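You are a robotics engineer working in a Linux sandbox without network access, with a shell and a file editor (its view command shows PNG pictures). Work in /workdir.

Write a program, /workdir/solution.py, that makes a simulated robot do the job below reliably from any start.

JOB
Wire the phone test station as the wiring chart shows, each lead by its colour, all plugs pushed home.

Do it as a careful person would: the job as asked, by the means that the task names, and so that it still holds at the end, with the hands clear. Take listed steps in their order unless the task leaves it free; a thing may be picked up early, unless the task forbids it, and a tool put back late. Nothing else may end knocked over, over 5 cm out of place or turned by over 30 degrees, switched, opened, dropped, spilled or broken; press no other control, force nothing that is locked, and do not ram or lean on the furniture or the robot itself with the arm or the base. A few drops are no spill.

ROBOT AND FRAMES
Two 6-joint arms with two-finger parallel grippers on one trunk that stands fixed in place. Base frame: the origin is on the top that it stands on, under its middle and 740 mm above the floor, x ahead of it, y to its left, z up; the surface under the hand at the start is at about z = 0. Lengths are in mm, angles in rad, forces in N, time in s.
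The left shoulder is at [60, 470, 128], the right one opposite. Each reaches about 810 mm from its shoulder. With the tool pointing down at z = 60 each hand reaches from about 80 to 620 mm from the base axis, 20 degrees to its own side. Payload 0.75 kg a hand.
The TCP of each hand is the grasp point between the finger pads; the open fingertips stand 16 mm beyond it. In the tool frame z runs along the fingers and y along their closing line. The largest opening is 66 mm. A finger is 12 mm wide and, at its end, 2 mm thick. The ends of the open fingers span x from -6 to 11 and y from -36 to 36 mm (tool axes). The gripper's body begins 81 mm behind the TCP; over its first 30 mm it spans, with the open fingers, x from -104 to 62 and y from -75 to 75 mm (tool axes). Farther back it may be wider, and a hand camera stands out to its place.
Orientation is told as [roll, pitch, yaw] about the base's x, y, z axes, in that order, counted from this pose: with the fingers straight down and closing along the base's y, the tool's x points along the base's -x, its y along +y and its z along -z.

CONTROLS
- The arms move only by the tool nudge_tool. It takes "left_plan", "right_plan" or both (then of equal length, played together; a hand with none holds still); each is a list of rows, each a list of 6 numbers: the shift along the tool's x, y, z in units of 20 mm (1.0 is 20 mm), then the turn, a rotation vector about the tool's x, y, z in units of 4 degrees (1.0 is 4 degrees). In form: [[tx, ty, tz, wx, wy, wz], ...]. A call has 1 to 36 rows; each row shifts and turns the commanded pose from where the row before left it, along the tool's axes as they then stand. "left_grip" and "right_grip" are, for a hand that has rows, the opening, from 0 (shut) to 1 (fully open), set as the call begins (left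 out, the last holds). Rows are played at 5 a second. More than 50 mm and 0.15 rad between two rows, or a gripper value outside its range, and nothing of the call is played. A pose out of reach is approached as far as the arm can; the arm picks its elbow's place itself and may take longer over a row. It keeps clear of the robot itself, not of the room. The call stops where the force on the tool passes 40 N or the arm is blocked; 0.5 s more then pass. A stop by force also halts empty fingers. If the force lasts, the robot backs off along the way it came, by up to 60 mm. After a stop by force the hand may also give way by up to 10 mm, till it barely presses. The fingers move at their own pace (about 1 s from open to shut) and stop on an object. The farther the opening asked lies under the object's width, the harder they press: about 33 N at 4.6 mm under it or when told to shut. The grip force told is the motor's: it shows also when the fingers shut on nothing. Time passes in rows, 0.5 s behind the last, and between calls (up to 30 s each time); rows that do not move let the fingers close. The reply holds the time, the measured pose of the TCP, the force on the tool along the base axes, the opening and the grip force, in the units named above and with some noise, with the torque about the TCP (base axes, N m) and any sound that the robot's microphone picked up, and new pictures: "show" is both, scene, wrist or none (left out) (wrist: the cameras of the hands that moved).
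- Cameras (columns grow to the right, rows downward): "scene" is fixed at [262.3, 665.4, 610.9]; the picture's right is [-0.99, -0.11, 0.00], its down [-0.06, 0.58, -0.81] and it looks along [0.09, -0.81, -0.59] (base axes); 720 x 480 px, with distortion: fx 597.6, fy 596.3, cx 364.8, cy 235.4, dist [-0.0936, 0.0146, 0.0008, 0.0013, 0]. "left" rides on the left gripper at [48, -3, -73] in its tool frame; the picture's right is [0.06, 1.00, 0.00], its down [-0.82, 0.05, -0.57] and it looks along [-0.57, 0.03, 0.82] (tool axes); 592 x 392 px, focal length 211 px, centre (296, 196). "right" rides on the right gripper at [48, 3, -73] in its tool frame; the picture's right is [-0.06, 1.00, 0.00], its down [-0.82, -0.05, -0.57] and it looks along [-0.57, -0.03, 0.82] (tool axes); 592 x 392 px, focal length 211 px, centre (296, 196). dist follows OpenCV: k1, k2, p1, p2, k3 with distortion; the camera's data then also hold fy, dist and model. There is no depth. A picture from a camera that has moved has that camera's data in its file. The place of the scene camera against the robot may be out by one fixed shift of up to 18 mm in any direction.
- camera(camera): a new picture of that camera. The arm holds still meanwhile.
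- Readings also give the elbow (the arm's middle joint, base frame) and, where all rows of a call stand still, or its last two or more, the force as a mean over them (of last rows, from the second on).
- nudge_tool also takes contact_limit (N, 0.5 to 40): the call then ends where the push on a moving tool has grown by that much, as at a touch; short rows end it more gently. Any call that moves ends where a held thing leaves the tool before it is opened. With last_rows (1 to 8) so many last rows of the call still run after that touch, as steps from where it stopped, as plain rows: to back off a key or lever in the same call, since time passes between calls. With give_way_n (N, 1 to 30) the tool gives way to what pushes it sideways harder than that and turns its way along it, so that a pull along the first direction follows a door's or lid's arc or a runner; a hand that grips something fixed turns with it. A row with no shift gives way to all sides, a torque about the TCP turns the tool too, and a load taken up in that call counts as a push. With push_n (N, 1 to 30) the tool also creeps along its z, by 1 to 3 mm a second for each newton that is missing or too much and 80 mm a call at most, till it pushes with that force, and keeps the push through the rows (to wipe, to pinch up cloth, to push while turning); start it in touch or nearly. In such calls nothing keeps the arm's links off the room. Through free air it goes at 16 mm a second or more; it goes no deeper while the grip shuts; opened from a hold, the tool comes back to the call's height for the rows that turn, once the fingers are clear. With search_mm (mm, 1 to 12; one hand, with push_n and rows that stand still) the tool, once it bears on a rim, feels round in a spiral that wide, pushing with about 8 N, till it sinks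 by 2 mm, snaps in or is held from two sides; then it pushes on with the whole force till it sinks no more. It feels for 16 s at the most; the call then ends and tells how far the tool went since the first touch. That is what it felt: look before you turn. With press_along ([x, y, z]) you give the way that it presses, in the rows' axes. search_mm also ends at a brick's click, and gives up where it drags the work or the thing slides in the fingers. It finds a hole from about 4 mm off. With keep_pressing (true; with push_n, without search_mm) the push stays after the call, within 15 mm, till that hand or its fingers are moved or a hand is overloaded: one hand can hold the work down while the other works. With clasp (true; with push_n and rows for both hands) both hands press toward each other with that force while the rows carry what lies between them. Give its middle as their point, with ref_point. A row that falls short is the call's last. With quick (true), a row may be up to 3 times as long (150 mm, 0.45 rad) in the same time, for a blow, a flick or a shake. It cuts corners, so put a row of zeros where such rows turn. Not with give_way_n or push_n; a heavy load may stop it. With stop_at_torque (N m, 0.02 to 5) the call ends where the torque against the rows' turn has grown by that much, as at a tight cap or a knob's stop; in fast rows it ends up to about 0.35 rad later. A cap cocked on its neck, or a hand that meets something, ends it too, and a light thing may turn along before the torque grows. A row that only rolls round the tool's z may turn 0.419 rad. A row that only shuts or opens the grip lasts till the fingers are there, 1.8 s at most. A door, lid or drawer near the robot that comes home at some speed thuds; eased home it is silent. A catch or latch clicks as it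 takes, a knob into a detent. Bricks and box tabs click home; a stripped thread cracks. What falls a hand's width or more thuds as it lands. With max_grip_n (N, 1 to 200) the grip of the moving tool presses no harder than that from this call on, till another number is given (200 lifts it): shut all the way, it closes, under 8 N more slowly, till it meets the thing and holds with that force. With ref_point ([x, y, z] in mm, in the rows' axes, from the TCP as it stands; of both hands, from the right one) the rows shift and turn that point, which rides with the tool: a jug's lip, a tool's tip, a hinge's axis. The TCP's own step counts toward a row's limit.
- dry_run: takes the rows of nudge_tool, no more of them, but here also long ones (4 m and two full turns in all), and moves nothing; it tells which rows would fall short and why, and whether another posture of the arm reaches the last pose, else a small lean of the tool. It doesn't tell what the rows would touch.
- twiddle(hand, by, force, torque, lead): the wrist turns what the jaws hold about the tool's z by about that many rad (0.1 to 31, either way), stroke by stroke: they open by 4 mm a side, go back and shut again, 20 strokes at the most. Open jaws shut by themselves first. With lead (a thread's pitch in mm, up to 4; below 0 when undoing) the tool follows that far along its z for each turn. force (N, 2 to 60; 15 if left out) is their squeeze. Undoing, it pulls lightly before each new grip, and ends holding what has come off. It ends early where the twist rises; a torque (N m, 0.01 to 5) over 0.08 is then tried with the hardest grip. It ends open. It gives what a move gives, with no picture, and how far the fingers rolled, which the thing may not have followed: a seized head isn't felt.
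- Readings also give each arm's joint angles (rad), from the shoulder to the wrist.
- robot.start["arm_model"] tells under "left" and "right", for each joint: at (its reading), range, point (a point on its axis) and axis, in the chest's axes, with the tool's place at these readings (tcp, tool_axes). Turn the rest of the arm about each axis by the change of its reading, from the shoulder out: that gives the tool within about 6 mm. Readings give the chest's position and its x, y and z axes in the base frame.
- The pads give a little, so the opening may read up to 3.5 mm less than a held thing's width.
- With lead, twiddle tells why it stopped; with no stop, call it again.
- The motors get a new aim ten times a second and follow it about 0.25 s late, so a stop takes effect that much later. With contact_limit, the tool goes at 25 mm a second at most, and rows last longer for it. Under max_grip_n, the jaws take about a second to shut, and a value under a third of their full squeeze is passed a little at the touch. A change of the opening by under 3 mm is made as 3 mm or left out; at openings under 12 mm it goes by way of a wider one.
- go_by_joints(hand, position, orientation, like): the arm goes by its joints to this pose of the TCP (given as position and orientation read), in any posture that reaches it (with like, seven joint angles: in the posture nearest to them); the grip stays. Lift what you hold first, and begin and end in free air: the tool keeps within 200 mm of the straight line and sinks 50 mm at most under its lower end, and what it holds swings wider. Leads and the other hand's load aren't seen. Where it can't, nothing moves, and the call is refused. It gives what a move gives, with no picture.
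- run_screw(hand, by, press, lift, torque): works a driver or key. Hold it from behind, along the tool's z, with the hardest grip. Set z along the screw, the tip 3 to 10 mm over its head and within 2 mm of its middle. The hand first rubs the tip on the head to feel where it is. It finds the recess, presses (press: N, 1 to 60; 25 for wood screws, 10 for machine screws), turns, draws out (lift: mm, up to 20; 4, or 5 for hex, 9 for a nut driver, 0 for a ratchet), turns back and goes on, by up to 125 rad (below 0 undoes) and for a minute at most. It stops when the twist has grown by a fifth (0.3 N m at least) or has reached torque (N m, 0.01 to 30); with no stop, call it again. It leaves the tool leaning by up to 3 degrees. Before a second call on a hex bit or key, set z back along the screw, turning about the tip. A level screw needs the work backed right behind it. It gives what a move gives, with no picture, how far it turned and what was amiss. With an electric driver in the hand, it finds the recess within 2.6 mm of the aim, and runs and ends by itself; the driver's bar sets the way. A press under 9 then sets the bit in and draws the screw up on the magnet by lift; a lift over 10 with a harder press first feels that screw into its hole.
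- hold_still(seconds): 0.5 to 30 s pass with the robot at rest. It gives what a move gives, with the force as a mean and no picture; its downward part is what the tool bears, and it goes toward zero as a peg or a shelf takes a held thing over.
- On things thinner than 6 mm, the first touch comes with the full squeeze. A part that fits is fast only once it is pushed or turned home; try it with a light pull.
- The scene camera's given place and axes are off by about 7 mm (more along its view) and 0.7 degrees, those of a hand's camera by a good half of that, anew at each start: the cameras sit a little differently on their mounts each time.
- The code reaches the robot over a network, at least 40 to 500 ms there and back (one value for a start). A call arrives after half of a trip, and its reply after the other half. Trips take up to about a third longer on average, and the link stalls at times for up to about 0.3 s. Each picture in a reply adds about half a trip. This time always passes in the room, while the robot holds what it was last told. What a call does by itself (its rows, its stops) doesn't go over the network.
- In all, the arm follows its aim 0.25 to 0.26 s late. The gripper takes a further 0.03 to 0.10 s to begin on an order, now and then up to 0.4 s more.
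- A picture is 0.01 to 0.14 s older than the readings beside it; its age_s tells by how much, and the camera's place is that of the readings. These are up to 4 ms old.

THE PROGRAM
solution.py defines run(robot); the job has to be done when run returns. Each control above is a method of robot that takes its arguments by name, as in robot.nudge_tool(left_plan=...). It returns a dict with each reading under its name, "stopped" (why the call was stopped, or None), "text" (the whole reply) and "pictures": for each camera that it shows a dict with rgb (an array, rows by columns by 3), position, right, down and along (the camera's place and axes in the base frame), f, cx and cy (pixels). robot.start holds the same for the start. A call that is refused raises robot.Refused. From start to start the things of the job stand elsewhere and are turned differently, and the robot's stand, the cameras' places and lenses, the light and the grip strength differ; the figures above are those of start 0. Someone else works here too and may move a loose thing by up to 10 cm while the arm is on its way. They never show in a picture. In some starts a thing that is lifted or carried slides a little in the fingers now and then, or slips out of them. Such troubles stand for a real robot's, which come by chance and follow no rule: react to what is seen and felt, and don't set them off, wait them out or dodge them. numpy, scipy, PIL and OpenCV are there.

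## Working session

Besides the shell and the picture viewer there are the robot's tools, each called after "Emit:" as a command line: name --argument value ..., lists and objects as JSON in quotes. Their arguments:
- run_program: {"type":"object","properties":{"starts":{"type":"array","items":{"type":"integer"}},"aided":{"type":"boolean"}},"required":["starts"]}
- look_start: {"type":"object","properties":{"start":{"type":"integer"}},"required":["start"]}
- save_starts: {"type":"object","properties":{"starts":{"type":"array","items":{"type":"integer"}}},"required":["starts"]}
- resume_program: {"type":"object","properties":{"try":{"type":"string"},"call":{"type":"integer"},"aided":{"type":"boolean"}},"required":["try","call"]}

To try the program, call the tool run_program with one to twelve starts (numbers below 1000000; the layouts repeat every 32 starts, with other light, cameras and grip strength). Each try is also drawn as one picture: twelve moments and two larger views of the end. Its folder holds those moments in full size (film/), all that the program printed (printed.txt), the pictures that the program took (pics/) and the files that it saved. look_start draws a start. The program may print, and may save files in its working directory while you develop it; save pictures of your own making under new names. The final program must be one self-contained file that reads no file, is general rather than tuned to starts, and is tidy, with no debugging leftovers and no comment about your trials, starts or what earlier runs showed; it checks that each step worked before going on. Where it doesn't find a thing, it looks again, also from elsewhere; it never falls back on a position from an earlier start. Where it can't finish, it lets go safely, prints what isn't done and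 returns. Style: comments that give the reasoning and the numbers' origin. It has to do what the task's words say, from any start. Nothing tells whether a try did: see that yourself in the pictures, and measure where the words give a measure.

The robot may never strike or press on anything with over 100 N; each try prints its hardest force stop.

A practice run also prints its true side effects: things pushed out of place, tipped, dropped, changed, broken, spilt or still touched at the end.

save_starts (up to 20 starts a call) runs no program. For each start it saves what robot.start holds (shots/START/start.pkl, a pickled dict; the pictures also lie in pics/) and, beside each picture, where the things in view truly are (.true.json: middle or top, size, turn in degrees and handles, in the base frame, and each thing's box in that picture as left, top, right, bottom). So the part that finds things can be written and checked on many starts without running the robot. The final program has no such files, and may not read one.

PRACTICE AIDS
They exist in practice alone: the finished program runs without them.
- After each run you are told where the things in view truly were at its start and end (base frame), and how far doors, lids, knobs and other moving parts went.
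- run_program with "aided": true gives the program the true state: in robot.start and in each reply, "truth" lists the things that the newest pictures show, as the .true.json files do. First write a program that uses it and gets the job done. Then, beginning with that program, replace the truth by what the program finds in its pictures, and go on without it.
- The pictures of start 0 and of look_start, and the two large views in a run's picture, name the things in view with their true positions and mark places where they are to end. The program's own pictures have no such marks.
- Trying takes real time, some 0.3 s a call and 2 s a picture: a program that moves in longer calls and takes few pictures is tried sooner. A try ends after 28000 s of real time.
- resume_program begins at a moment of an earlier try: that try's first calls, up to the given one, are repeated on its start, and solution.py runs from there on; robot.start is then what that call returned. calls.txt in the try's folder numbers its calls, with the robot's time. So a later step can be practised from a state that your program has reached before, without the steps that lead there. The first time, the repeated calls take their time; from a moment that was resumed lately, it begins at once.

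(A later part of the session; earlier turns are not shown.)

```bash
cd /workdir && sed -n 370,730p src/h_job.py; cat src/z_main.py dev.py
```

```text
        if grip.on_body and hand.opening < spot.kind.height + 1.5:
            # It stands on its side. Tipped by 50 degrees it falls flat, either face up, which is all the same
            # to the sockets. Its cable may resist one of the two ways. Without lean the gripper clears the bench.
            rolls = np.r_[self.chance.permutation([-0.9, 0.9]), self.chance.permutation([-0.7, 0.7])]
            tipped = [frame(about_z(spot.heading) @ turn(X * roll) @ FINGERS_DOWN, spot.middle + 24 * Z) for roll in rolls]
            goals = [pose for pose in tipped if self.reaches(hand, 20, pose) and self.passable(hand, [pose])] + goals
            note("   tip", len(goals))
        self.go(hand, goals[0], pace=7, free=False)
        self.seen[spot.colour, spot.kind] = spot
        self.let_go(hand, goal if len(goals) > 1 else None)

    def recover(self):
        """Lays down what is held, a little way from the station, and lifts the open hand."""
        hand = self.busy
        try:
            if self.held and hand.opening > 0.8:
                here = self.world.tool(hand)
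                plug = self.held.at(here @ self.held.pose)
                lowest = min(plug.foot[2, 3], *apply(here, [TIP_NEAR, TIP_FAR])[:, 2])
                here = shifted(here, -X * np.clip(plug.pose[0, 3] + 55 - self.world.state[0], 0, 55))
                self.go(hand, here, shifted(here, Z * (1 - lowest)), pace=12, free=False)
        except Setback:
            pass
        self.held = None
        try:
            if self.world.tool(hand)[2, 3] < 75 or hand.opening < 20:
                self.let_go(hand)
        except Setback:
            hand.play([shifted(hand.aim, 40 * Z)] * 2)

    # ------------------------------------------------------------ plugging in

    def before(self, mouth, distance):
        """The tool's pose with the held plug's nose this far before a mouth."""
        return mouth @ along(-self.held.kind.nose - distance) @ invert(self.held.pose)

    def tip(self, mouth):
        """Where the held plug's nose is, in a mouth's frame."""
        return apply(invert(mouth) @ self.world.tool(self.busy) @ self.held.pose, (self.held.kind.nose, 0, 0))

    def farther(self, hand, ahead):
        """Takes the held plug to be that much farther ahead. Pictures leave a doubt mainly along
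        the line of sight, so it is moved along that."""
        ray = apply(self.held.pose, self.held.kind.nose * X) - hand.mount[:3, 3]
        self.held.pose = shifted(self.held.pose, ray * ahead / (ray @ self.held.pose[:3, 0]))

    def size_up(self, grip, socket):
        """Sees how the plug sits in the fingers, with the pale bench behind it, and then finds the socket."""
        hand, mouth = grip.hand, self.mouth(socket)[:3, 3]
        poses = [frame(tool_axes(0, lean), (mouth[0] - back, mouth[1], 60))
                 for lean, back in ((0.1, 100), (0.25, 115), (0.1, 80), (0.4, 120), (0.4, 80))]
        pose = next((pose for pose in poses if self.reaches(hand, 0, pose)), self.before(self.mouth(socket), 50))
        self.travel(hand, pose, 60 if abs(self.world.tool(hand)[1, 3] - mouth[1]) < 30 else 90, show="wrist")
        self.check_grip(grip)
        tool = self.world.tool(hand)
        sight = Sight(hand.view(1), self.world.camera(hand), self.world.devices())
        plug = sight.between_pads(self.held.at(tool @ self.held.pose))
        note("   held", self.robot.n, round(plug.merit, 2), gap(np.eye(4), invert(tool @ self.held.pose) @ plug.pose) * [1, 1, 1, 57, 57, 57])
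        if plug.merit < 0.5 or self.askew(grip):
            raise Setback("the plug doesn't sit well in the fingers")
        self.held = plug.at(invert(tool) @ plug.pose)
        if not self.reaches(hand, grip.width, self.before(self.mouth(socket), -socket.kind.nose)):
            raise Setback("the plug sits too askew in the fingers")

        for distance in (40, 18):
            self.go(hand, self.before(self.mouth(socket), distance), pace=12, show="wrist")
            sight = self.look(hand)
            found = socket.find(sight.view, sight.camera, self.mouth(socket))
            note("   socket", self.robot.n, round(socket.score, 2), self.world.fit, None if found is None else socket.moved)
            if found is not None:
                self.world.pin(hand, sight.view, socket.place[:3, 3], found)

    def line_up(self, grip, mouth):
        """Brings the nose before the mouth. The last stretch is always gone forward, as friction
        makes any small move in which a joint turns back go wrong by a millimetre or two."""
        for _ in range(5):
            self.go(grip.hand, self.before(mouth, 12), self.before(mouth, 3), pace=4)
            note("      nose", self.tip(mouth), grip.hand.force)
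            touching = grip.hand.force @ mouth[:3, 0] < -4
            if touching or np.hypot(*self.tip(mouth)[1:]) < 0.8:
                break
        self.check_grip(grip)
        return touching or np.hypot(*self.tip(mouth)[1:]) < 2

    def push(self, hand, rest, mouth, force):
        """Pushes along the socket's axis; `rest` is the aim at which the tool wouldn't press."""
        hand.play([hand.pressing(rest, mouth[:3, 0] * force * share) for share in (0.85, 0.93, 1, 1)])
        note("      push", force, self.held and self.tip(mouth), hand.force, hand.heard, hand.halted and hand.halted[:60])

    def press(self, hand, mouth):
        """Pushes the plug in, ever harder while the mouth holds its nose from the sides. Tells
        whether it is in; if not, the hand draws back."""
        inward, nose, hand.heard = mouth[:3, 0], self.held.kind.nose, ""
        first = self.tip(mouth)
        touch = shifted(hand.aim, inward * max(0, -0.5 - first[0]))
        hand.play([touch] * 2 + [hand.pressing(touch, inward * force) for force in (1, 2, 3, 4, 5, 6, 6)])
        loaded = self.tip(mouth)
        note("      load", self.robot.n, loaded, hand.force, hand.halted)
        if loaded[0] > -0.6:
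            # Pushed round in a circle, a nose that has missed the mouth slides away on the front.
            hand.play([hand.pressing(touch, mouth[:3, :3] @ (6, 3.5 * np.cos(angle), 3.5 * np.sin(angle)))
                       for angle in np.linspace(0, 2 * np.pi, 13)] + [hand.pressing(touch, 6 * inward)] * 2)
            note("      wiggle", self.tip(mouth), hand.force, hand.halted)
        for force in (9, 13, 17, 21, 25, 29):
            tip = self.tip(mouth)
            rest = shifted(touch, inward * max(0, tip[0] - max(first[0], -0.5)))
            if "snap" in hand.heard:
                # The snap comes up to a millimetre before the end of the way.
                self.push(hand, rest, mouth, min(max(force + 2, 19), 29))
                break
            if not -0.6 < tip[0] < nose + 2.5 or np.hypot(*tip[1:]) > 3 or np.hypot(*(tip - loaded)[1:]) > 1.7:
                break
            self.push(hand, rest, mouth, force)
        hand.relax()
        note("   press", self.robot.n, hand.heard, self.tip(mouth), hand.force)
        if "snap" in hand.heard:
            return True
        if not -0.6 < loaded[0] < 2.2:
            # The nose met the front early or late. Under this load it should have read 0.5 mm.
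            self.farther(hand, np.clip(0.5 - loaded[0], -4, 4))
        for _ in range(2):
            self.go(hand, shifted(self.world.tool(hand), -inward * (14 + max(0, self.tip(mouth)[0]))), pace=6, free=False)
            if self.tip(mouth)[0] < -6:
                return False
        hand.relax()        # the socket holds the plug against a pull
        return True

    def insert(self, grip, socket):
        """The mouth takes the nose within a millimetre, so it is tried at spots about that far apart.
        A miss may shift the plug in the fingers, so it is sized up each time."""
        self.farther(grip.hand, 1.0)      # the mean by which noses meet the front earlier than seen
        for aside in ((0, 0), (0, 0), (0, 1.1), (0, -1.1), self.chance.uniform(-1.8, 1.8, 2)):
            self.size_up(grip, socket)
            mouth = self.mouth(socket) @ shifted(np.eye(4), (0, *aside))
            note("   peck", aside)
            if self.line_up(grip, mouth) and self.press(grip.hand, mouth):
                self.home[socket] = self.held.colour
                self.let_go(grip.hand)
                if "snap" not in grip.hand.heard:
                    self.inspect(socket, doubtful=True)
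                return
        raise Setback("the plug doesn't go in")

    def connect(self, colour, socket, zone=(-np.inf, np.inf)):
        """Finds the plug, frees it or passes it to the other hand if need be, and pushes it home.
        Where the socket's y is not within `zone`, the plug is only laid down in the zone."""
        mouth, shun = self.mouth(socket)[:3, 3], []
        near, parking = None, not zone[0] < mouth[1] < zone[1]
        for _ in range(8):
            if socket in self.home:
                return
            grip = None
            try:
                sight, plug = self.locate(colour, socket, near)
                if plug is None or parking and zone[0] - 12 < plug.middle[1] < zone[1] + 12:
                    self.seen.update({(colour, socket.kind): plug} if plug else {})
                    return
                near, trail = plug.middle, sight.trail(plug)
                clutter = sight.clutter(plug, trail)
                grip = None if parking else self.direct_grip(plug, socket)
                note(self.robot.n, colour, socket.name, plug.middle[:2].round(), round(np.degrees(plug.heading)), "merit", round(plug.merit, 2), "crossed", round(self.crossed(sight, clutter, plug.foot, -plug.kind.length - 3, plug.kind.nose, plug.kind.width / 2 + 7)), grip and (grip.hand.side, grip.lean), "PARK %s" % np.round(zone) if parking else "")
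                spot = None
                if not grip or any(np.linalg.norm((plug.foot @ grip.place)[:2, 3] - old) < 14 for old in shun):
                    grip = self.shifting_grip(sight, clutter, plug, trail, np.clip(mouth[1], *zone), shun)
                    spot = self.free_spot(sight, grip, plug, socket, zone)
                    note("   spot", spot.middle[:2].round(), round(np.degrees(spot.heading)))
                pull = self.pull_for(sight, clutter, grip, plug)
                note("   pull", round(pull))
                self.take(grip, plug)
                self.lift(grip, pull)
                if spot is None and (grip.shallow or self.askew(grip)):
                    spot = self.free_spot(sight, grip, plug, socket, zone)
                toward = spot.middle if spot else mouth - 100 * X
                if np.isfinite(zone).any() and abs(toward[1] - plug.middle[1]) > 80:
                    self.swing(grip.hand, toward)
                if spot:
                    self.lay_down(grip, spot)
                else:
                    self.insert(grip, socket)
            except Setback as setback:
                note("SETBACK", self.robot.n, setback)
                if self.held:
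                    near = (self.world.tool(self.busy) @ self.held.pose)[:3, 3]
                elif grip:
                    shun.append((plug.foot @ grip.place)[:2, 3])
                self.recover()
                if grip is None:
                    return      # work on the other plugs may yet bring this one within reach

    # ------------------------------------------------------------ keeping the leads apart

    def loose_ends(self, colour):
        """A lead's plugs that are found lying loose, by their sockets."""
        plugs = {}
        for socket in (SOCKETS[name] for name in WIRING[colour] if SOCKETS[name] not in self.home):
            plug = self.locate(colour, socket)[1]
            if plug:
                self.seen[colour, socket.kind] = plugs[socket] = plug
        return plugs

    def ends(self, colour):
        """A lead's open sockets. Where both are, the plug that lies farther their way is first,
        so that it doesn't pass over the other and twist the lead."""
        sockets = [SOCKETS[name] for name in WIRING[colour] if SOCKETS[name] not in self.home]
        places = {socket: plug.middle[1] for socket, plug in self.loose_ends(colour).items()} if len(sockets) == 2 else {}
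        way = np.sign(sum(self.mouth(socket)[1, 3] - y for socket, y in places.items()))
        return sorted(sockets, key=lambda socket: -way * places[socket] if socket in places else np.inf)

    def sweep(self):
        """Looks over all the leads. Gives their crossings, by the upper and the lower lead."""
        crossings, rows = {}, [70, 170, 270]
        for aside in (135, 0, -135):
            for back in rows:
                spot = np.r_[self.world.state[:2] + (-back, aside), 0]
                sight = self.look_down(spot, self.nearer_first(spot))
                for pair in NEIGHBOURS + [pair[::-1] for pair in NEIGHBOURS] if sight else ():
                    for crossing in sight.crossings(*pair):
                        if crossing[0] < self.world.state[0]:
                            crossings.setdefault(pair, []).append(crossing)
                if sight:
                    self.remember(sight, None)
            rows.reverse()
        note("sweep", self.robot.n, *[f"{a}/{b} {np.round(spots)[:, :2].tolist()}" for (a, b), spots in crossings.items()])
        return {pair: np.mean(spots, axis=0) for pair, spots in crossings.items()}

    def unlink(self, upper, lower, rear):
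        """Parts two loops that are linked: at the front `upper` lies on `lower`, and at `rear` under
        it. Its plug is laid between the other's two, which takes the front crossing away."""
        others = list(self.loose_ends(lower).values())
        plugs = self.loose_ends(upper)
        if len(others) < 2 or len(plugs) < 2:
            return
        between = (others[0].middle + others[1].middle) / 2
        socket = min(plugs, key=lambda socket: abs(plugs[socket].middle[1] - between[1]))
        plug = self.locate(upper, socket, plugs[socket].middle)[1]
        if plug is None:
            return
        axes = about_z(np.angle(sum(np.exp(1j * other.heading) for other in others)))
        front = between + axes[:, 0] * ((rear - between) @ axes[:, 0] + np.linalg.norm(plug.pose[:3, 3] - rear))
        ways = lattice(np.arange(0, 101, 10), (0, -0.4, 0.4, -0.8, 0.8))
        for back, yaw in sorted(ways, key=lambda way: way[0] + 60 * abs(way[1])):
            spot = plug.at(frame(about_z(yaw) @ axes, (*(front - back * axes[:, 0])[:2], plug.kind.height / 2)))
            for hand, lean in itertools.product(self.nearer_first(spot.middle), (0.3, 0.5, 0.1)):
                grip = Grip(hand, lean, plug.kind)
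                if spot.pose[0, 3] < self.world.state[0] - 35 and self.can_hold(grip, spot) and self.can_hold(grip, plug):
                    note(self.robot.n, upper, socket.name, plug.middle[:2].round(), "UNLINK crossed 0", spot.middle[:2].round())
                    self.take(grip, plug)
                    self.lift(grip, 6)
                    return self.lay_down(grip, spot)

    def pass_over(self, upper, lower):
        """Takes both ends of a lead across its neighbour, to the side on which it is to end up, before either
        end of that is moved. Else the two would link, and the one could draw the other's plugs out."""
        ours, theirs = ([self.mouth(SOCKETS[name])[1, 3] for name in WIRING[colour]] for colour in (upper, lower))
        way = np.sign(sum(ours) - sum(theirs))
        limit = max((way * plug.middle[1] + 35 for plug in self.loose_ends(lower).values()), default=-1e3)
        # Should that lead have been dragged beyond the upper one's sockets, it has to come back over it anyway.
        limit = min(limit, max(way * y for y in ours) + 60)
        note("pass", upper, lower, round(way * limit))
        for socket in self.ends(upper):
            self.connect(upper, socket, sorted((way * limit, way * np.inf)))

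    def sort_out(self):
        """The leads lie black, yellow, blue, red from the left, and end up yellow, black, red, blue. Two
        pairs thus change places, and a lead that lies on another has to be the one to move.
        Gives the order in which the leads then lie free to be plugged in."""
        for last in (False, False, True):
            on = self.attempt(self.sweep) or {}
            links = [pair for pair in on if pair[::-1] in on and on[pair][0] > on[pair[::-1]][0]]
            if last or not links:
                break
            for pair in links:
                self.attempt(self.unlink, *pair, on[pair[::-1]])
        # Black or red can only go inward once the other side has made room there.
        if ("black", "yellow") in on:
            passes = [("blue", "red"), ("black", "yellow")]
        elif ("red", "blue") in on:
            passes = [("yellow", "black"), ("red", "blue")]
        elif ("yellow", "blue") in on:
            passes = [("yellow", "black"), ("blue", "red")]
        elif ("yellow", "black") in on:
            passes = [("blue", "red"), ("yellow", "black")]
        else:
            passes = [("blue", "red"), ("black", "yellow")]
        for upper, lower in passes:
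            self.attempt(self.pass_over, upper, lower)
            if upper == "blue":
                # This plug lies where the black lead is going to hang.
                self.attempt(self.connect, "red", SOCKETS["meter OUT"])
        return [colour for pair in passes[::-1] for colour in pair[::-1]]

    # ------------------------------------------------------------ checking the work

    def inspect(self, socket, doubtful=False):
        """Looks whether a plug is home, as work on other leads may have tugged at it. One that
        stands out, or never snapped, is pushed again. Tells whether all was well."""
        plugs, shares = [], []
        for shift in ((0, 0, 0), (-25, 25, 0), (-25, -25, 0)):
            spot = apply(self.mouth(socket), -12 * X)
            sight = self.look_down(spot + shift, self.nearer_first(spot))
            seated = Plug(self.home[socket], socket.kind, self.mouth(socket))
            plug = sight.in_socket(seated)
            plugs.append(plug.at(invert(seated.pose) @ plug.pose, plug.merit))
            shares.append(sight.share(seated))
            note("inspect", self.robot.n, socket.name, round(plug.merit, 2), round(-plugs[-1].pose[0, 3], 1), round(np.degrees(plug.heading)), sight.share(seated), self.world.fit)
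            if plug.merit > 0.65:
                break
        plug = max(plugs, key=lambda plug: plug.merit)
        if plug.merit < 0.4 and any(share is not None and share < 0.6 for share in shares):
            del self.home[socket]
            return False
        # A plug that is home shows its body 0 to 1.3 mm before the mouth.
        if not doubtful and (plug.merit < 0.4 or plug.pose[0, 3] > -1.7 and abs(plug.heading) < 0.09):
            return True
        self.push_again(plug.at(self.mouth(socket) @ plug.pose), socket)
        return False

    def push_again(self, plug, socket):
        """Takes a plug that hangs in its socket, sets it straight and pushes it home."""
        grip = self.direct_grip(plug, socket)
        if grip is None:
            raise Setback("no hand can take the plug in its socket")
        hand = grip.hand
        self.take(grip, plug)
        self.held = None        # whatever happens, it is to be left in the socket
        mouth = self.mouth(socket)
        straighten = frame(about_z(self.world.state[2] - plug.heading), (0, 0, 0))
        self.go(hand, mouth @ straighten @ invert(mouth) @ self.world.tool(hand), pace=3, free=False)
        rest = hand.aim
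        for force in (8, 16, 22, 27):
            self.push(hand, rest, mouth, force)
        hand.relax()
        self.let_go(hand)

    def attempt(self, step, *arguments):
        """Runs a step; after a setback the hand is made safe."""
        try:
            return step(*arguments)
        except (Setback, self.robot.Refused) as setback:
            note("SETBACK", self.robot.n, setback)
            self.recover()
            return False

    def run(self):
        sound = []
        if any(self.attempt(self.survey) for _ in range(2)):
            order = self.sort_out()
            for _ in range(5):
                for colour in order:
                    for socket in self.attempt(self.ends, colour) or []:
                        self.attempt(self.connect, colour, socket)
                sound = [socket for socket in SOCKETS.values() if socket in self.home and self.attempt(self.inspect, socket)]
                if len(sound) == len(SOCKETS):
                    break
        self.attempt(self.call, None)
        for colour, names in WIRING.items():
            for name in names:
                if SOCKETS[name] not in sound:
                    print(f"Not done: the {colour} lead isn't seen to be home in {name}.")
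        print("home", len(self.home), "calls", self.robot.n)  # DEV


def run(robot):
    Job(robot).run()


# ---- development only
import pickle as _pk, time as _tm, traceback as _tb
np.set_printoptions(suppress=True, precision=1, linewidth=220)
_nf = None
def note(*w):
    global _nf
    if _nf is None: _nf = open('notes.txt', 'w')
    print(*w, file=_nf, flush=True)
class _Rec:
    def __init__(s, r):
        s._r = r; s.start = r.start; s.Refused = r.Refused; s._f = open('log.pk', 'wb'); s.n = 0
        s._put('start', {}, r.start)
    def _put(s, n, k, o):
        o = dict(o)
        o['pictures'] = {c: {**p, 'rgb': cv2.imencode('.png', p['rgb'])[1]} for c, p in (o.get('pictures') or {}).items()}
        _pk.dump((n, k, o), s._f); s._f.flush()
    def __getattr__(s, n):
        def f(**k):
            o = getattr(s._r, n)(**k); s.n += 1; s._put(n, k, o); return o
        return f
_run = run
def run(robot):
    try: _run(_Rec(robot))
    except _Enough: print("cut short")
class _Enough(Exception): pass
_Job_init = Job.__init__
def _init(self, robot):
    _Job_init(self, robot); robot.__dict__['job'] = self
Job.__init__ = _init
def _state(job):
    simple = lambda o: {k: copy.deepcopy(v) for k, v in o.__dict__.items() if k not in ('robot', 'reply')}
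    plug = lambda p: p and (p.colour, p.kind.name, p.pose)
    return dict(world=simple(job.world), hands=[simple(h) for h in job.hands], busy=job.busy and job.busy.side, held=plug(job.held),
                seen=[plug(p) for p in job.seen.values()], home={s.name: c for s, c in job.home.items()},
                places={n: s.place for n, s in SOCKETS.items()})
def _restore(robot, d, reply):
    job = Job.__new__(Job); job.robot = robot; job.hands = []
    for h in d['hands']:
        H = Hand.__new__(Hand); H.__dict__.update(h); H.robot = robot; H.reply = reply; H.__dict__.setdefault("halted", None); job.hands.append(H)
    job.world = World(job.hands); job.world.__dict__.update(d['world'])
    plug = lambda p: p and Plug(p[0], WIDE if p[1] == 'wide' else NARROW, p[2])
    job.busy = {h.side: h for h in job.hands}.get(d['busy']); job.held = plug(d['held']); job.mirages = []; job.chance = np.random.default_rng(0)
    job.seen = {(p.colour, p.kind): p for p in map(plug, d['seen'])}; job.home = {SOCKETS[n]: c for n, c in d['home'].items()}
    for n, p in d['places'].items(): SOCKETS[n].place = p
    return job
def _getattr(s, n):
    def f(**k):
        # the state as it stands after the last reply was worked in; only the aim is already that of this call
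        if 'job' in s.__dict__:
            st = _state(s.job)
            for h, H in zip(st['hands'], s.job.hands):
                h['next_aim'] = h['aim']
                h['aim'] = getattr(H, '_aim0', h['aim']) if H.side + '_plan' in k else h['aim']
            with open('states.pk', 'ab') as g: _pk.dump((s.n, st), g)
        if s.n > 620: raise _Enough()
        o = getattr(s._r, n)(**k); s.n += 1; s._put(n, k, o); return o
    return f
_Rec.__getattr__ = _getattr
_rows = Arm.rows
def _rows2(self, poses):
    self._aim0 = self.aim
    return _rows(self, poses)
Arm.rows = _rows2
```

```bash
cd /workdir && cat ed.py off.py sm.py pk.py show.py devx.py; ls; ls runs | tail -30
```

```text
def sub(path, old, new, n=1):
    s=open(path).read(); assert s.count(old)==n,(path,old,s.count(old)); open(path,'w').write(s.replace(old,new))
def cut(path,a,b,new):
    s=open(path).read(); assert s.count(a)==1,(a,s.count(a)); i=s.index(a); j=s.index(b,i) if b else len(s); open(path,'w').write(s[:i]+new+s[j:])
a,b,c,d,e,f,g,h=['src/'+x+'.py' for x in 'a_arm b_shapes c_hand d_world e_plugs f_sockets g_rig h_job'.split()]
import glob
exec(''.join(open(f).read() for f in sorted(glob.glob('/workdir/src/[a-y]_*.py'))))
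from vw import log,pic,up,lab,crop,montage,load
import time
note=print
np.set_printoptions(suppress=True,precision=2,linewidth=220)
class Fake:
    def __init__(s,o): s.start=o
def dec(o):
    o=dict(o);o['pictures']={c:{**p,'rgb':cv2.imdecode(p['rgb'],1)} for c,p in o['pictures'].items()};return o
def base(view,z): return cv2.resize(np.uint8(np.clip(view.rgb,0,1.4)**.7*200*(0.6+0.4*view.free[...,None])),None,fx=z,fy=z,interpolation=cv2.INTER_CUBIC)
def draw(W,hand,view,z=2,im=None):
    im=base(view,z);p=W.match(view,W.camera(hand),W.devices(),2)[0]
    for u in view.project(apply(invert(W.camera(hand))@W.station,p)): dot(im,u,z)
    return im
def dot(im,u,z,c=(255,0,255),r=1.0): cv2.circle(im,tuple(int(v) for v in np.round(((u+.5)*z-.5)*16)),int(16*r),c,-1,cv2.LINE_AA,4)
class Replay:
    """plays a logged run back to the program, whatever it asks for"""
    Refused=RuntimeError
    def __init__(s,L): s.L=L;s.n=0;s.start=dec(L[0][2])
    def __getattr__(s,name):
        def f(**k):
            s.n+=1
            if s.n>=len(s.L): raise StopIteration
            assert s.L[s.n][0]==name,(s.n,name,s.L[s.n][0])
            o=s.L[s.n][2]
            return dec(o) if o.get('pictures') else o
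        return f
def deg(g): return np.r_[g[:3], np.degrees(g[3:])]
import pickle
exec('def _restore'+open('/workdir/dev.py').read().split('def _restore')[1].split('def _getattr')[0])
def states(run,start):
    out={}
    with open(glob.glob(f'/workdir/runs/{run:03d}_start{start}')[0]+'/states.pk','rb') as f:
        while True:
            try: n,s=pickle.load(f); out[n]=s
            except EOFError: return out
class Run:
    def __init__(s,run,start): s.L=log(run,start); s.S=states(run,start)
    def job(s,n):
        R=Fake(None); R.n=n; o=s.L[n][2]; return _restore(R,s.S[n],dec(o) if o.get('pictures') else o)
    def sight(s,n):
        J=s.job(n); H=[h for h in J.hands if h.side in s.L[n][2]['pictures']][0]
        return J,H,Sight(H.view(),J.world.camera(H),J.world.devices())
def outl(im,S,plug,z,c=(255,0,255)):
    for u in plug.outline(S.view,S.into@plug.pose)[1]: dot(im,u,z,c)
def grey(a,z): return cv2.resize(np.uint8(np.clip(a,0,1)*255)[...,None].repeat(3,2),None,fx=z,fy=z,interpolation=cv2.INTER_NEAREST)
import sys,glob,re,collections
# sm.py RUN [starts]: one line per pick, setbacks, odd inspections
run=int(sys.argv[1])
for d in sorted(glob.glob(f'runs/{run:03d}_start*'),key=lambda d:int(d.split('start')[1])):
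    s=d.split('start')[1]
    if len(sys.argv)>2 and s not in sys.argv[2:]: continue
    out=[];pecks=0
    for l in open(d+'/notes.txt'):
        w=l.split()
        if re.match(r'\d+ (yellow|black|red|blue)',l):
            m=re.search(r'crossed (\d+)',l)
            out.append(f"\n {w[0]} {'K' if w[1]=='black' else w[1][0].upper()}>{w[3] if w[3] not in('phone','reader') else w[2]} c{m.group(1)}"+(' P' if 'PARK' in l else ' UNLINK' if 'UNLINK' in l else ''))
        elif l.startswith('sweep'): out.append('\n S '+' '.join(x for x in w if '/' in x))
        elif l.startswith('pass'): out.append('\n PASS '+' '.join(w[1:]))
        elif l.startswith('   shift grip'): out.append(' shift' + ('' if '[-10.' in l else '-CABLE'))
        elif l.startswith('   press'): out.append(' +' if 'snap' in l else ' -')
        elif l.startswith('   shut') and not(abs(float(w[2])-15.85)<.5 or abs(float(w[2])-11.4)<.5): out.append(' w'+w[2])
        elif l.startswith('SETBACK'): out.append(' !'+' '.join(w[1:9]))
        elif l.startswith('inspect'):
            m=re.search(r'(\d\.\d+) (-?\d+\.\d) (-?\d+)',l)
            if float(m.group(1))<.6 or float(m.group(2))>1.4 or abs(int(m.group(3)))>3: out.append('\n I '+' '.join(w[1:2])+' '+(w[3] if w[3] not in('phone','reader') else w[2])+' '+m.group(0))
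    t=''.join(out).split('\n')
    print('==',s,'|'.join(t))
import sys,re,glob,collections,numpy as np
np.set_printoptions(suppress=True,precision=1,linewidth=200)
num=lambda t:[float(x) for x in re.findall(r'-?\d+\.\d*',t)]
rows=[]
for run in map(int,sys.argv[1:]):
  for d in sorted(glob.glob(f'runs/{run:03d}_start*')):
    s=int(d.split('start')[1]); cur=None
    for l in open(d+'/notes.txt'):
        m=re.match(r"\d+ (yellow|black|red|blue) (.*?) \[.*\('(\w+)', (.*?)\)",l)
        if m: key=(m.group(2),m.group(3)); k=0
        if l.startswith('   peck'): cur=dict(run=run,s=s,key=key,k=k,tries=0); k+=1
        if cur is None: continue
        if l.startswith('      nose'): cur['nose']=num(l); cur['tries']+=1
        if l.startswith('      load'): cur['load']=num(l)[:6]; cur['n']=int(l.split()[1])
        if l.startswith('      wiggle'): cur['wig']=num(l)[:6]
        if l.startswith('   press'): cur['ok']='snap' in l; cur['end']=num(l)[:3]; rows.append(cur); cur=None
if __name__=='__main__':
  for key in sorted({r['key'] for r in rows}):
    R=[r for r in rows if r['key']==key and r['k']==0]
    if len(R)<3: continue
    N=np.array([r['nose'] for r in R]); L=np.array([r['load'] for r in R]); E=np.array([r['end'] for r in R if r['ok']])
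    print(key,len(R),sum(r['ok'] for r in R),'nose',N.mean(0)[:3],N.std(0)[:3],'load',L.mean(0),L.std(0)[:3],'end',E.mean(0),E.std(0))
  for r in rows:
    if not r['ok'] and r['k']==0: print(r['s'],r['n'],r['key'][0][-6:],r['key'][1][0],r['nose'][:3],r['load'],r.get('wig',[])[:3],r['end'])
import sys
from off import *
def sheet(run,start,idx,box=None,z=1.0,cols=4,path='view/a.png',gamma=0.7):
    L=log(run,start); ims=[]
    for i in idx:
        if i>=len(L) or not L[i][2].get('pictures'): continue
        im=up(pic(L,i)['rgb'])
        if box: im=im[box[1]:box[3],box[0]:box[2]]
        im=np.uint8((im/255.)**gamma*255)
        ims.append(lab(cv2.resize(im,None,fx=z,fy=z,interpolation=cv2.INTER_CUBIC if z>1 else cv2.INTER_AREA),i))
    montage(ims,cols,path)
if __name__=='__main__':
    a=sys.argv; idx=[]
    for w in a[3].split(','):
        idx+=list(range(int(w.split('-')[0]),int(w.split('-')[1])+1)) if '-' in w else [int(w)]
    if len(a)>4 and a[4]=='c': sheet(int(a[1]),int(a[2]),idx,(216,130,376,290),2.0,4)
    elif len(a)>4 and a[4]=='f': sheet(int(a[1]),int(a[2]),idx,None,1.0,2)
    else: sheet(int(a[1]),int(a[2]),idx,None,0.7,3)


# ---- experiment helpers
def deg(g): return np.r_[g[:3], np.degrees(g[3:])]
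def resume(robot, run, n):
    with open(f'/workdir/runs/{run}/states.pk', 'rb') as f:
        while True:
            k, s = _pk.load(f)
            if k == n: break
    robot = _Rec(robot); job = _restore(robot, s, robot.start); robot.__dict__['job'] = job
    return job
_resume = resume
def resume(robot, run, n):
    job = _resume(robot, run, n)
    for H in job.hands:
        if not hasattr(H, 'sag'): H.sag = H.lag.mean(0); H.adrift = False
    return job
__pycache__
al.py
ba.pk
ba.py
build.sh
camerr.py
cx.py
cx2.py
dev.py
devx.py
dv.py
e1.py
ed.py
fe.py
fing.py
fm.py
front9.st
hb.py
held_cases.pk
hv.py
ie.py
kin.py
lag2.py
lag3.py
lag4.py
lag5.py
lagfit.py
lay.py
lay2.py
lay2.txt
lg.py
meas.py
mkstates.py
mo.py
mont.py
off.py
ov.py
ov2.py
p1.py
pics
pk.py
pl.py
runs
shots
show.py
sm.py
solution.py
src
src_ctx2
src_ctx3
src_ctx4
src_ctx5
src_run021
src_run022
src_run024
src_run027
src_run028
src_run029
start0
t1.py
t2.py
t3.py
t4.py
t5.py
t6.py
t7.py
t8.py
tr.py
tt.py
view
vw.py
x1.py
x10.py
x11.py
x12.py
x2.py
x3.py
x4.py
x5.py
x6.py
x7.py
x8.py
x9.py
xlib.py
027_start10
027_start12
027_start15
027_start17
027_start21
027_start22
028_start23
028_start24
028_start26
028_start27
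028_start28
028_start29
028_start31
028_start43
028_start44
028_start54
028_start57
028_start62
029_start32
029_start33
029_start34
029_start35
029_start36
029_start37
029_start38
029_start39
029_start40
029_start55
029_start56
029_start86
```

```bash
cd /workdir && python3 sm.py 029 86 36 2>&1 | cut -c1-400 | head -90
```

```text
== 36 | S blue/yellow| PASS blue red -275| 22 B>IN c0 P shift| 44 B>POWER c0 P shift| 63 R>OUT c0 +| PASS black yellow 18| 93 K>pink c0 +| 118 K>PHONE c58 P shift| 137 Y>READER c0 +| 161 Y>battery c0 +| 186 K>PHONE c0 - - - !234 the plug sits too askew in the| 238 K>PHONE c0 !241 something is in the fingers' way| 244 K>PHONE c0 shift !248 something is in the fingers' way| 251 K>PHONE c0 shift-CABL
== 86 | S yellow/blue| PASS yellow black 368| 22 Y>READER c0 P shift| 36 Y>READER c0 P shift| 50 Y>READER c0 P shift| 64 Y>READER c0 P shift| 77 Y>READER c0 P shift| 91 Y>READER c0 P shift| 104 Y>READER c0 P shift| 118 Y>READER c0 P shift| 133 Y>battery c0 P shift| 148 Y>battery c0 P shift| 162 Y>battery c0 P shift| 176 Y>battery c0 P shift| 191 Y>battery c0 P shift| 207 Y>battery c0 P shift| 222 
```

```bash
cd /workdir && python3 sm.py 029 86 36 2>&1 | fold -w 230; sed -n 1,22p runs/029_start86/notes.txt | cut -c1-200
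```

```text
== 36 | S blue/yellow| PASS blue red -275| 22 B>IN c0 P shift| 44 B>POWER c0 P shift| 63 R>OUT c0 +| PASS black yellow 18| 93 K>pink c0 +| 118 K>PHONE c58 P shift| 137 Y>READER c0 +| 161 Y>battery c0 +| 186 K>PHONE c0 - - - !234 t
he plug sits too askew in the| 238 K>PHONE c0 !241 something is in the fingers' way| 244 K>PHONE c0 shift !248 something is in the fingers' way| 251 K>PHONE c0 shift-CABLE w2.2| 263 K>PHONE c0 !267 the plug isn't between the finge
rs| 270 K>PHONE c0 shift w8.0| 285 K>PHONE c0 w8.0| 302 K>PHONE c0 w8.0| 318 R>green c0 +| 345 B>POWER c29 +| 374 B>IN c0 +| 411 K>PHONE c0 !414 something is in the fingers' way| 417 K>PHONE c0 shift w8.0| 433 K>PHONE c0 w8.0| 447
 K>PHONE c0 !450 stopped in row 4 (left hand): the| 453 K>PHONE c0 shift w8.0| 467 K>PHONE c0 shift w8.0| 484 K>PHONE c0 !487 something is in the fingers' way| 490 K>PHONE c0 shift w8.0| 514 K>PHONE c0 w8.0 !568 left hand out of r
each, approached as !585 left hand out of reach, approached as
== 86 | S yellow/blue| PASS yellow black 368| 22 Y>READER c0 P shift| 36 Y>READER c0 P shift| 50 Y>READER c0 P shift| 64 Y>READER c0 P shift| 77 Y>READER c0 P shift| 91 Y>READER c0 P shift| 104 Y>READER c0 P shift| 118 Y>READER c0
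 P shift| 133 Y>battery c0 P shift| 148 Y>battery c0 P shift| 162 Y>battery c0 P shift| 176 Y>battery c0 P shift| 191 Y>battery c0 P shift| 207 Y>battery c0 P shift| 222 Y>battery c0 P shift| 238 Y>battery c0 P shift| PASS blue re
d -232| 262 B>IN c4 P shift| 280 B>POWER c222 P shift| 296 B>POWER c0 P shift| 312 R>OUT c0 +| 334 R>green c0 shift| 351 R>green c0 +| 377 B>POWER c0 +| 403 B>IN c0 shift| 419 B>IN c0 +| 448 K>pink c0 +| 473 K>PHONE c0 - !504 the 
plug isn't between the fingers| 524 Y>READER c82 +| 548 Y>battery c6 w6.8| 562 Y>battery c0 w12.9| 575 Y>battery c0 w12.9| 589 Y>battery c0 w12.9| 603 Y>battery c0 !611 the arm can't get there| 615 Y>battery c0
      saw yellow wide [241. 182.] 16 0.9
      saw black wide [186. 334.] 34 0.75
      saw black narrow [225. 275.] 34 0.86
      saw yellow wide [241. 182.] 16 0.86
      saw yellow narrow [262. 115.] 16 0.89
      saw blue wide [107. 131.] -17 0.72
      saw blue narrow [86. 64.] -16 0.75
      saw red wide [ 194. -128.] -2 0.97
      saw red wide [ 193. -129.] -2 0.97
      saw red narrow [ 191. -199.] -1 0.98
sweep 16 yellow/blue [[71.0, 141.0], [74.0, 141.0], [69.0, 144.0]]
   look 18 left [186. 334.] (104, 111)
      saw black narrow [226. 274.] 35 0.73
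      saw black wide [186. 333.] 34 0.93
   look 19 left [226. 274.] (99, 128)
      saw black wide [186. 333.] 34 0.81
      saw black narrow [226. 275.] 34 0.91
pass yellow black 368
   look 20 left [241. 182.] (86, 116)
      saw yellow wide [241. 183.] 17 0.9
   look 21 left [262. 115.] (132, 164)
      saw yellow narrow [261. 116.] 17 0.83
```

```bash
cd /workdir && python3 pk.py 027 028 029 | cut -c1-200 | head -60; cat hb.py hv.py
```

```text
('battery reader LINK', 'left') 27 24 nose [-3.3 -0.  -0.1] [0.6 0.4 0.3] load [ 0.7 -0.2 -0.1 -7.   0.9 -0.9] [0.6 0.7 0.4] end [ 6.6  0.1 -0. ] [0.6 0.3 0.4]
('charger POWER', 'right') 28 25 nose [-3.2  0.1 -0.1] [0.8 0.4 0.4] load [ 1.5 -0.4 -0.1 -5.4 -0.5 -1.9] [0.5 0.5 0.7] end [ 9.4 -0.1 -0.3] [0.8 0.2 0.3]
('computer PHONE', 'left') 29 20 nose [-3.3  0.1 -0.1] [0.5 0.4 0.3] load [ 2.3  0.7 -0.2 -6.2  1.1 -1. ] [0.7 0.6 0.7] end [10.2  0.2 -0.6] [0.5 0.3 0.5]
('computer READER', 'left') 28 25 nose [-3.2 -0.1 -0. ] [0.6 0.4 0.4] load [ 2.1  0.5 -0.4 -5.5  0.7 -1.6] [0.6 0.4 0.6] end [ 9.7  0.1 -0.5] [0.4 0.3 0.3]
('green phone', 'left') 11 9 nose [-3.1 -0.2  0. ] [0.6 0.4 0.5] load [ 2.8  0.7 -0.3 -5.8  0.8 -0.5] [0.7 1.  0.6] end [ 8.5  0.1 -0.5] [1.  0.2 0.2]
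('green phone', 'right') 17 14 nose [-3.3  0.3 -0. ] [0.8 0.5 0.5] load [ 1.5  0.2 -0.3 -6.9 -1.7  0.5] [0.9 0.8 0.8] end [ 7.  -0.4 -0.3] [0.9 0.3 0.4]
('meter IN', 'right') 28 27 nose [-3.2  0.  -0.1] [0.6 0.4 0.4] load [ 0.7  0.3 -0.1 -6.9 -1.2 -0.4] [0.5 0.6 0.3] end [ 6.5 -0.1 -0.2] [0.4 0.3 0.3]
('meter OUT', 'right') 31 30 nose [-3.2  0.  -0. ] [0.8 0.3 0.4] load [ 1.9 -0.6 -0.4 -5.6 -0.7 -1.7] [0.8 0.9 0.7] end [ 9.3 -0.2 -0.4] [0.4 0.2 0.5]
('pink phone', 'left') 15 14 nose [-3.2 -0.2 -0.1] [0.6 0.6 0.6] load [ 1.6  0.  -0.2 -6.6  1.7  0.4] [0.7 0.7 0.7] end [ 7.3  0.1 -0.3] [0.4 0.2 0.3]
('pink phone', 'right') 15 15 nose [-3.4  0.2 -0.2] [0.6 0.5 0.4] load [ 1.9 -0.4 -0.6 -6.1 -1.  -0.4] [0.5 0.7 0.4] end [ 7.6 -0.2 -0.7] [0.4 0.3 0.4]
12 446  phone r [-1.8, 0.3, 0.3] [2.0, -0.6, -1.1, -7.3, 0.7, 2.3] [5.5, -2.5, -6.1] [5.9, -2.5, -7.9]
22 214  phone l [-2.9, 0.1, 1.0] [2.4, 0.5, 1.4, -6.9, 2.6, 1.9] [2.4, -0.9, 1.9] [2.4, -2.9, 1.3]
22 311  PHONE l [-3.9, 0.1, -0.6] [1.2, 1.9, -0.3, -8.3, 3.2, 1.6] [3.8, -0.4, 0.3] [3.8, -0.6, 0.4]
23 179  PHONE l [-2.9, 0.7, 0.2] [1.1, 1.5, 0.5, -6.5, 1.3, -2.4] [3.7, 0.1, 0.7] [3.9, 0.1, 1.1]
24 142 er OUT r [-1.7, -0.6, -0.1] [4.5, -5.0, 0.6, -6.1, -3.2, 1.4] [4.9, -2.1, 0.3] [4.9, -1.9, -0.1]
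27 218  phone r [-2.9, 1.0, -1.2] [-0.5, 1.7, 0.2, -9.3, -3.2, 1.8] [0.6, 0.3, -1.4] [0.7, 0.3, -1.4]
28 56  POWER r [-4.6, -0.6, -0.4] [1.9, -2.2, 0.3, -10.6, -0.9, 1.9] [3.3, -0.5, -0.9] [3.5, -0.6, -1.1]
28 182 READER l [-2.6, -0.3, -0.0] [0.6, 0.3, 0.9, -9.7, 1.7, -0.2] [1.0, -1.0, 0.8] [0.8, -1.2, 0.8]
28 243  PHONE l [-3.9, -0.4, 0.4] [2.1, 1.3, -0.7, -8.7, 2.5, -0.2] [4.3, -0.1, -0.5] [5.3, -0.1, -0.5]
44 84  POWER r [-2.9, -0.3, -0.6] [2.3, -0.1, 2.1, -5.4, 0.7, -1.4] [2.2, 0.0, 1.8] [2.5, -0.1, 1.5]
54 227  PHONE l [-2.4, 0.3, -0.7] [1.5, 0.9, 0.1, -9.8, 2.6, 1.0] [1.4, -0.5, 0.3] [1.4, -0.8, 0.2]
62 348 r LINK l [-3.1, -0.2, -0.3] [-1.2, -1.1, -0.2, -13.8, 3.8, 4.9] [] [-1.1, -0.9, -0.2]
32 275 READER l [-3.2, -0.2, -0.1] [2.0, 1.9, -0.7, -8.6, 1.6, -0.4] [4.6, 0.3, -0.2] [5.4, 0.1, -0.5]
32 317 r LINK l [-3.0, 0.4, 0.0] [-0.6, -0.8, 0.1, -9.9, 1.8, 1.1] [] [-0.5, -0.7, 0.1]
34 220  phone r [-2.6, 1.4, 1.3] [0.7, 1.5, 2.2, -7.9, -3.9, 0.4] [2.4, -0.0, 1.0] [2.6, -0.5, 0.7]
35 165 r LINK l [-3.3, -0.7, 0.4] [-0.3, -1.9, -0.2, -12.2, -0.1, 2.9] [-0.3, -1.7, -0.8] [-0.0, -2.0, -0.7]
36 204  PHONE l [-3.3, -0.0, 0.3] [1.2, 0.9, 0.7, -8.4, 3.4, -0.3] [1.6, 1.4, 0.3] [4.8, 2.3, -2.0]
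37 232  PHONE l [-3.0, -0.3, 0.3] [1.9, 1.0, 1.2, -8.8, 3.4, 1.4] [2.0, -0.0, 0.4] [1.4, 0.6, -0.7]
37 291  PHONE l [-3.5, 0.3, -0.0] [2.2, 0.6, 1.3, -6.9, 0.7, -0.4] [2.8, 0.6, -0.3] [5.0, -0.2, -0.8]
39 242 ter IN r [-2.8, -0.3, -0.2] [-0.6, 0.7, -0.3, -8.6, -1.9, 0.1] [] [-0.5, 0.7, -0.2]
40 230  phone l [-3.0, -0.4, 0.5] [0.8, -0.5, 1.6, -8.0, 2.0, 1.5] [1.1, -1.4, 1.0] [0.6, -1.0, -0.4]
40 269  PHONE l [-3.0, 0.3, -0.7] [1.7, 2.1, 0.3, -11.7, 3.3, 2.1] [3.7, 0.5, -0.6] [3.8, 0.4, -0.7]
55 92  POWER r [-2.5, -0.0, 0.7] [1.1, -0.4, 1.5, -6.1, -1.3, -0.2] [1.1, 0.9, 1.2] [1.1, 1.7, 1.3]
55 390 READER l [-3.1, 0.2, 0.7] [2.8, -0.4, 0.8, -6.0, 0.2, 0.6] [3.3, 0.0, 0.8] [9.0, -0.5, 0.8]
56 341  phone l [-2.1, 0.2, -0.5] [3.0, 2.6, -0.3, -7.1, 1.6, 0.9] [3.9, 1.1, 0.8] [3.9, 1.2, 0.8]
86 486  PHONE l [-2.9, -0.5, -0.5] [3.3, -0.0, -0.5, -4.0, 0.7, -3.2] [3.7, -0.1, -0.5] [8.5, -0.4, -0.5]
import sys,re,glob
from off import *
# all size-up pictures of one colour: cases.pk
cases=[]
for run in map(int,sys.argv[1:]):
  for d in sorted(glob.glob(f'runs/{run:03d}_start*')):
    s=int(d.split('start')[1]); T=open(d+'/notes.txt').read().split('\n'); R=None; col=None; first=False
    for i,l in enumerate(T):
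        m=re.match(r'\d+ (yellow|black|red|blue)',l)
        if m: col=m.group(1); first=True
        if l.startswith('   held'):
            n=int(l.split()[1]); R=R or Run(run,s)
            res=next((x for x in T[i+1:] if x.startswith(('   press','SETBACK','   held'))),'')
            J0=R.job(n-1); J=R.job(n); H=J.busy
            if J0.held is None: continue
            o=R.L[n][2]
            cases.append(dict(run=run,s=s,n=n,col=col,first=first,ok='snap' in res,note=l,prior=J0.held.pose,kind=J0.held.kind.name,state=R.S[n],reply=o)); first=False
pickle.dump(cases,open('held_cases.pk','wb'))
for col in ('black','yellow','red','blue'):
  for kind in ('wide','narrow'):
    C=[c for c in cases if c['col']==col and c['kind']==kind and c['first']]
    G=np.array([[float(x) for x in re.findall(r'-?\d+\.\d*',c['note'].split('[')[1])] for c in C])
    print(col,kind,len(C),'ok',sum(c['ok'] for c in C),'pitch',np.percentile(G[:,4],[0,10,50,90,100]).round(),'x',np.percentile(G[:,0],[0,10,50,90,100]).round(1),'z',np.percentile(G[:,2],[0,10,50,90,100]).round(1))
import sys
from off import *
from off import _restore
cases=pickle.load(open('held_cases.pk','rb'))
def setup(c):
    R=Fake(None); R.n=c['n']; J=_restore(R,c['state'],dec(c['reply'])); H=J.busy
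    S=Sight(H.view(1),J.world.camera(H),J.world.devices()); T=J.world.tool(H)
    return J,H,S,Plug(c['col'],WIDE if c['kind']=='wide' else NARROW,T@c['prior'])
def cropim(S,prior,plugs,z=5,hw=(22,34)):
    u=np.int32(S.pixels(apply(prior.pose,(-10,0,0)))); im=cv2.resize(np.uint8(np.clip(S.view.rgb,0,1.2)**.55*225),None,fx=z,fy=z,interpolation=cv2.INTER_CUBIC)
    for p,c in zip(plugs,((255,0,255),(0,255,0))):
        for v in p.outline(S.view,S.into@p.pose)[1]: dot(im,v,z,c)
        for v in S.pixels(apply(p.pose,p.kind.nose_corners[4:])): dot(im,v,z,c,2)
    return up(im[(u[1]-hw[1])*z:(u[1]+hw[1])*z,(u[0]-hw[0])*z:(u[0]+hw[0])*z])
if __name__=='__main__':
    ims=[]
    for c in cases:
        if c['col']=='black' and c['kind']=='wide' and c['first']:
            J,H,S,P=setup(c); F=S.between_pads(P); g=deg(gap(np.eye(4),invert(P.pose)@F.pose))
            if c['ok'] and c['n']%3: continue
            ims.append(lab(cropim(S,P,[F]),f"{c['s']}:{c['n']}{'+' if c['ok'] else '-'} {g[0]:.1f} {g[2]:.1f} {g[4]:.0f}"))
    montage(ims[:21],7,'view/a.png')
```

```bash
cd /workdir && python3 sm.py 029 56 55 2>&1 | fold -w 230; cat pl.py | head -40; python3 sm.py 028 44 | fold -w 230
```

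```text
== 55 | S yellow/blue| PASS yellow black 240| 21 Y>READER c0 P shift| 38 Y>battery c49 P shift| PASS blue red -268| 59 B>IN c0 P shift !72 right hand out of reach, approached as| 77 B>POWER c17 - - - +| 145 R>OUT c0 +| 167 R>green
 c0 +| 189 B>IN c0 shift-CABLE w0.2 !196 the fingers are 0.2 mm apart on| 199 B>IN c0 shift-CABLE w0.1 !208 the fingers are 0.1 mm apart on| 211 B>IN c0 shift-CABLE w0.4 !219 the fingers are 0.4 mm apart on| 222 B>IN c0 shift-CABL
E w0.7 !229 the fingers are 0.7 mm apart on| 232 B>IN c0 shift-CABLE w1.2| 247 B>IN c0 !253 right hand out of reach, approached as| 256 B>IN c0 shift !263 right hand out of reach, approached as| 266 B>IN c0 shift-CABLE w3.4| 281 K
>pink c21 shift| 297 K>pink c0 +| 321 K>PHONE c19 +| 348 Y>battery c0 +| 372 Y>READER c141 -| I 404 READER 0.92 2.0 -1| 428 B>IN c0 +
== 56 | S yellow/blue blue/yellow| 21 Y>battery c0 UNLINK| S blue/yellow| PASS blue red -238| 50 B>IN c0 P shift| 68 B>POWER c98 !79 the plug sits too askew in the| 83 B>POWER c0 +| 106 R>OUT c0 +| PASS black yellow -62| 135 K>pin
k c0 P shift| 155 K>PHONE c0 P shift| 174 Y>READER c0 +| 198 Y>battery c0 +| 224 K>pink c0 +| 250 K>PHONE c68 shift-CABLE w0.0 !258 the fingers are 0.0 mm apart on| 261 K>PHONE c65 shift-CABLE w7.3 !269 the fingers are 7.3 mm apar
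t on| 310 R>green c123 shift-CABLE w3.4| 324 R>green c0 - +| 371 B>IN c0 +| I 400 pink 0.59 0.7 0| I 401 pink 0.25 -3.0 0| 406 K>PHONE c0 shift-CABLE w2.2| 438 K>PHONE c0 w7.8| 454 K>PHONE c0 w7.8| 469 K>PHONE c0 +| I 498 green 0.
89 0.3 4| I 500 pink 0.58 1.4 -9| I 501 pink 0.21 -3.1 -9| I 502 pink 0.67 1.5 -8 !503 the plug isn't where it was| I 511 PHONE 0.41 0.2 0| I 512 PHONE 0.49 0.1 1| I 513 green 0.89 0.4 4| I 515 pink 0.54 1.6 -9| I 516 pink 0.46 1.
3 -9| I 517 pink 0.7 1.3 -8 !518 the plug isn't where it was| I 526 green 0.86 0.3 4| I 528 pink 0.58 1.3 -9| I 529 pink 0.49 1.3 -9| I 530 pink 0.66 1.2 -8| I 553 PHONE 0.36 0.2 1| I 554 PHONE 0.49 0.1 1| I 555 green 0.89 0.3 4
import sys
from off import *
# pl.py RUN START x y idxlist [half]: top-down crops about a bench point from the listed pictures
def top(S,x,y,half=60,g=0.4,z=4):
    st=np.arange(-half,half,g); pts=np.stack(np.meshgrid(x-st,y-st,[z],indexing='ij'),-1)[:,:,0]
    return np.uint8(np.clip(S.read(S.view.rgb,pts),0,1.4)**.7*200)
if __name__=='__main__':
    a=sys.argv; R=Run(int(a[1]),int(a[2])); x,y=float(a[3]),float(a[4]); idx=[]
    for w in a[5].split(','): idx+=list(range(int(w.split('-')[0]),int(w.split('-')[1])+1)) if '-' in w else [int(w)]
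    half=float(a[6]) if len(a)>6 else 60; ims=[]
    for n in idx:
        if n in R.S and R.L[n][2].get('pictures'):
            J,H,S=R.sight(n); u=S.pixels(np.array([[x,y,4.]])); d=apply(S.into,(x,y,4))[2]
            if d<20 or not S.view.sees(u)[0]: continue
            r=int(half*S.view.f/d); im=np.pad(base(S.view,1),((400,400),(400,400),(0,0))); u=np.int32(u[0])+400; r=min(r,390)
            ims.append(lab(up(cv2.resize(im[u[1]-r:u[1]+r,u[0]-r:u[0]+r],(300,300),interpolation=cv2.INTER_CUBIC)),n))
    montage(ims,4,'view/a.png')
== 44 | S black/yellow yellow/black shift| 21 Y>READER c0 UNLINK| S black/yellow| PASS blue red -324| 48 B>IN c0 P shift| 65 B>POWER c0 - +| 108 R>OUT c0 +| PASS black yellow -86| 140 K>pink c0 shift| 158 K>pink c0 w12.8| 173 K>pi
nk c0 w6.8| 188 K>pink c0 +| 218 K>PHONE c58 P shift w17.6| 237 Y>READER c0 +| 264 Y>battery c0 +| 291 K>PHONE c0 w17.6| 305 K>PHONE c0 w16.6 !313 stopped in row 6 (left hand): the| 318 K>PHONE c0 w17.8| 334 K>PHONE c0 w17.5| 348 
K>PHONE c0 +| 384 R>green c63 +| 408 B>IN c0 +| I 435 PHONE 0.31 -0.7 0| I 436 PHONE 0.37 -0.4 0| I 437 PHONE 0.24 -1.0 0| I 441 OUT 0.97 1.5 -5
```

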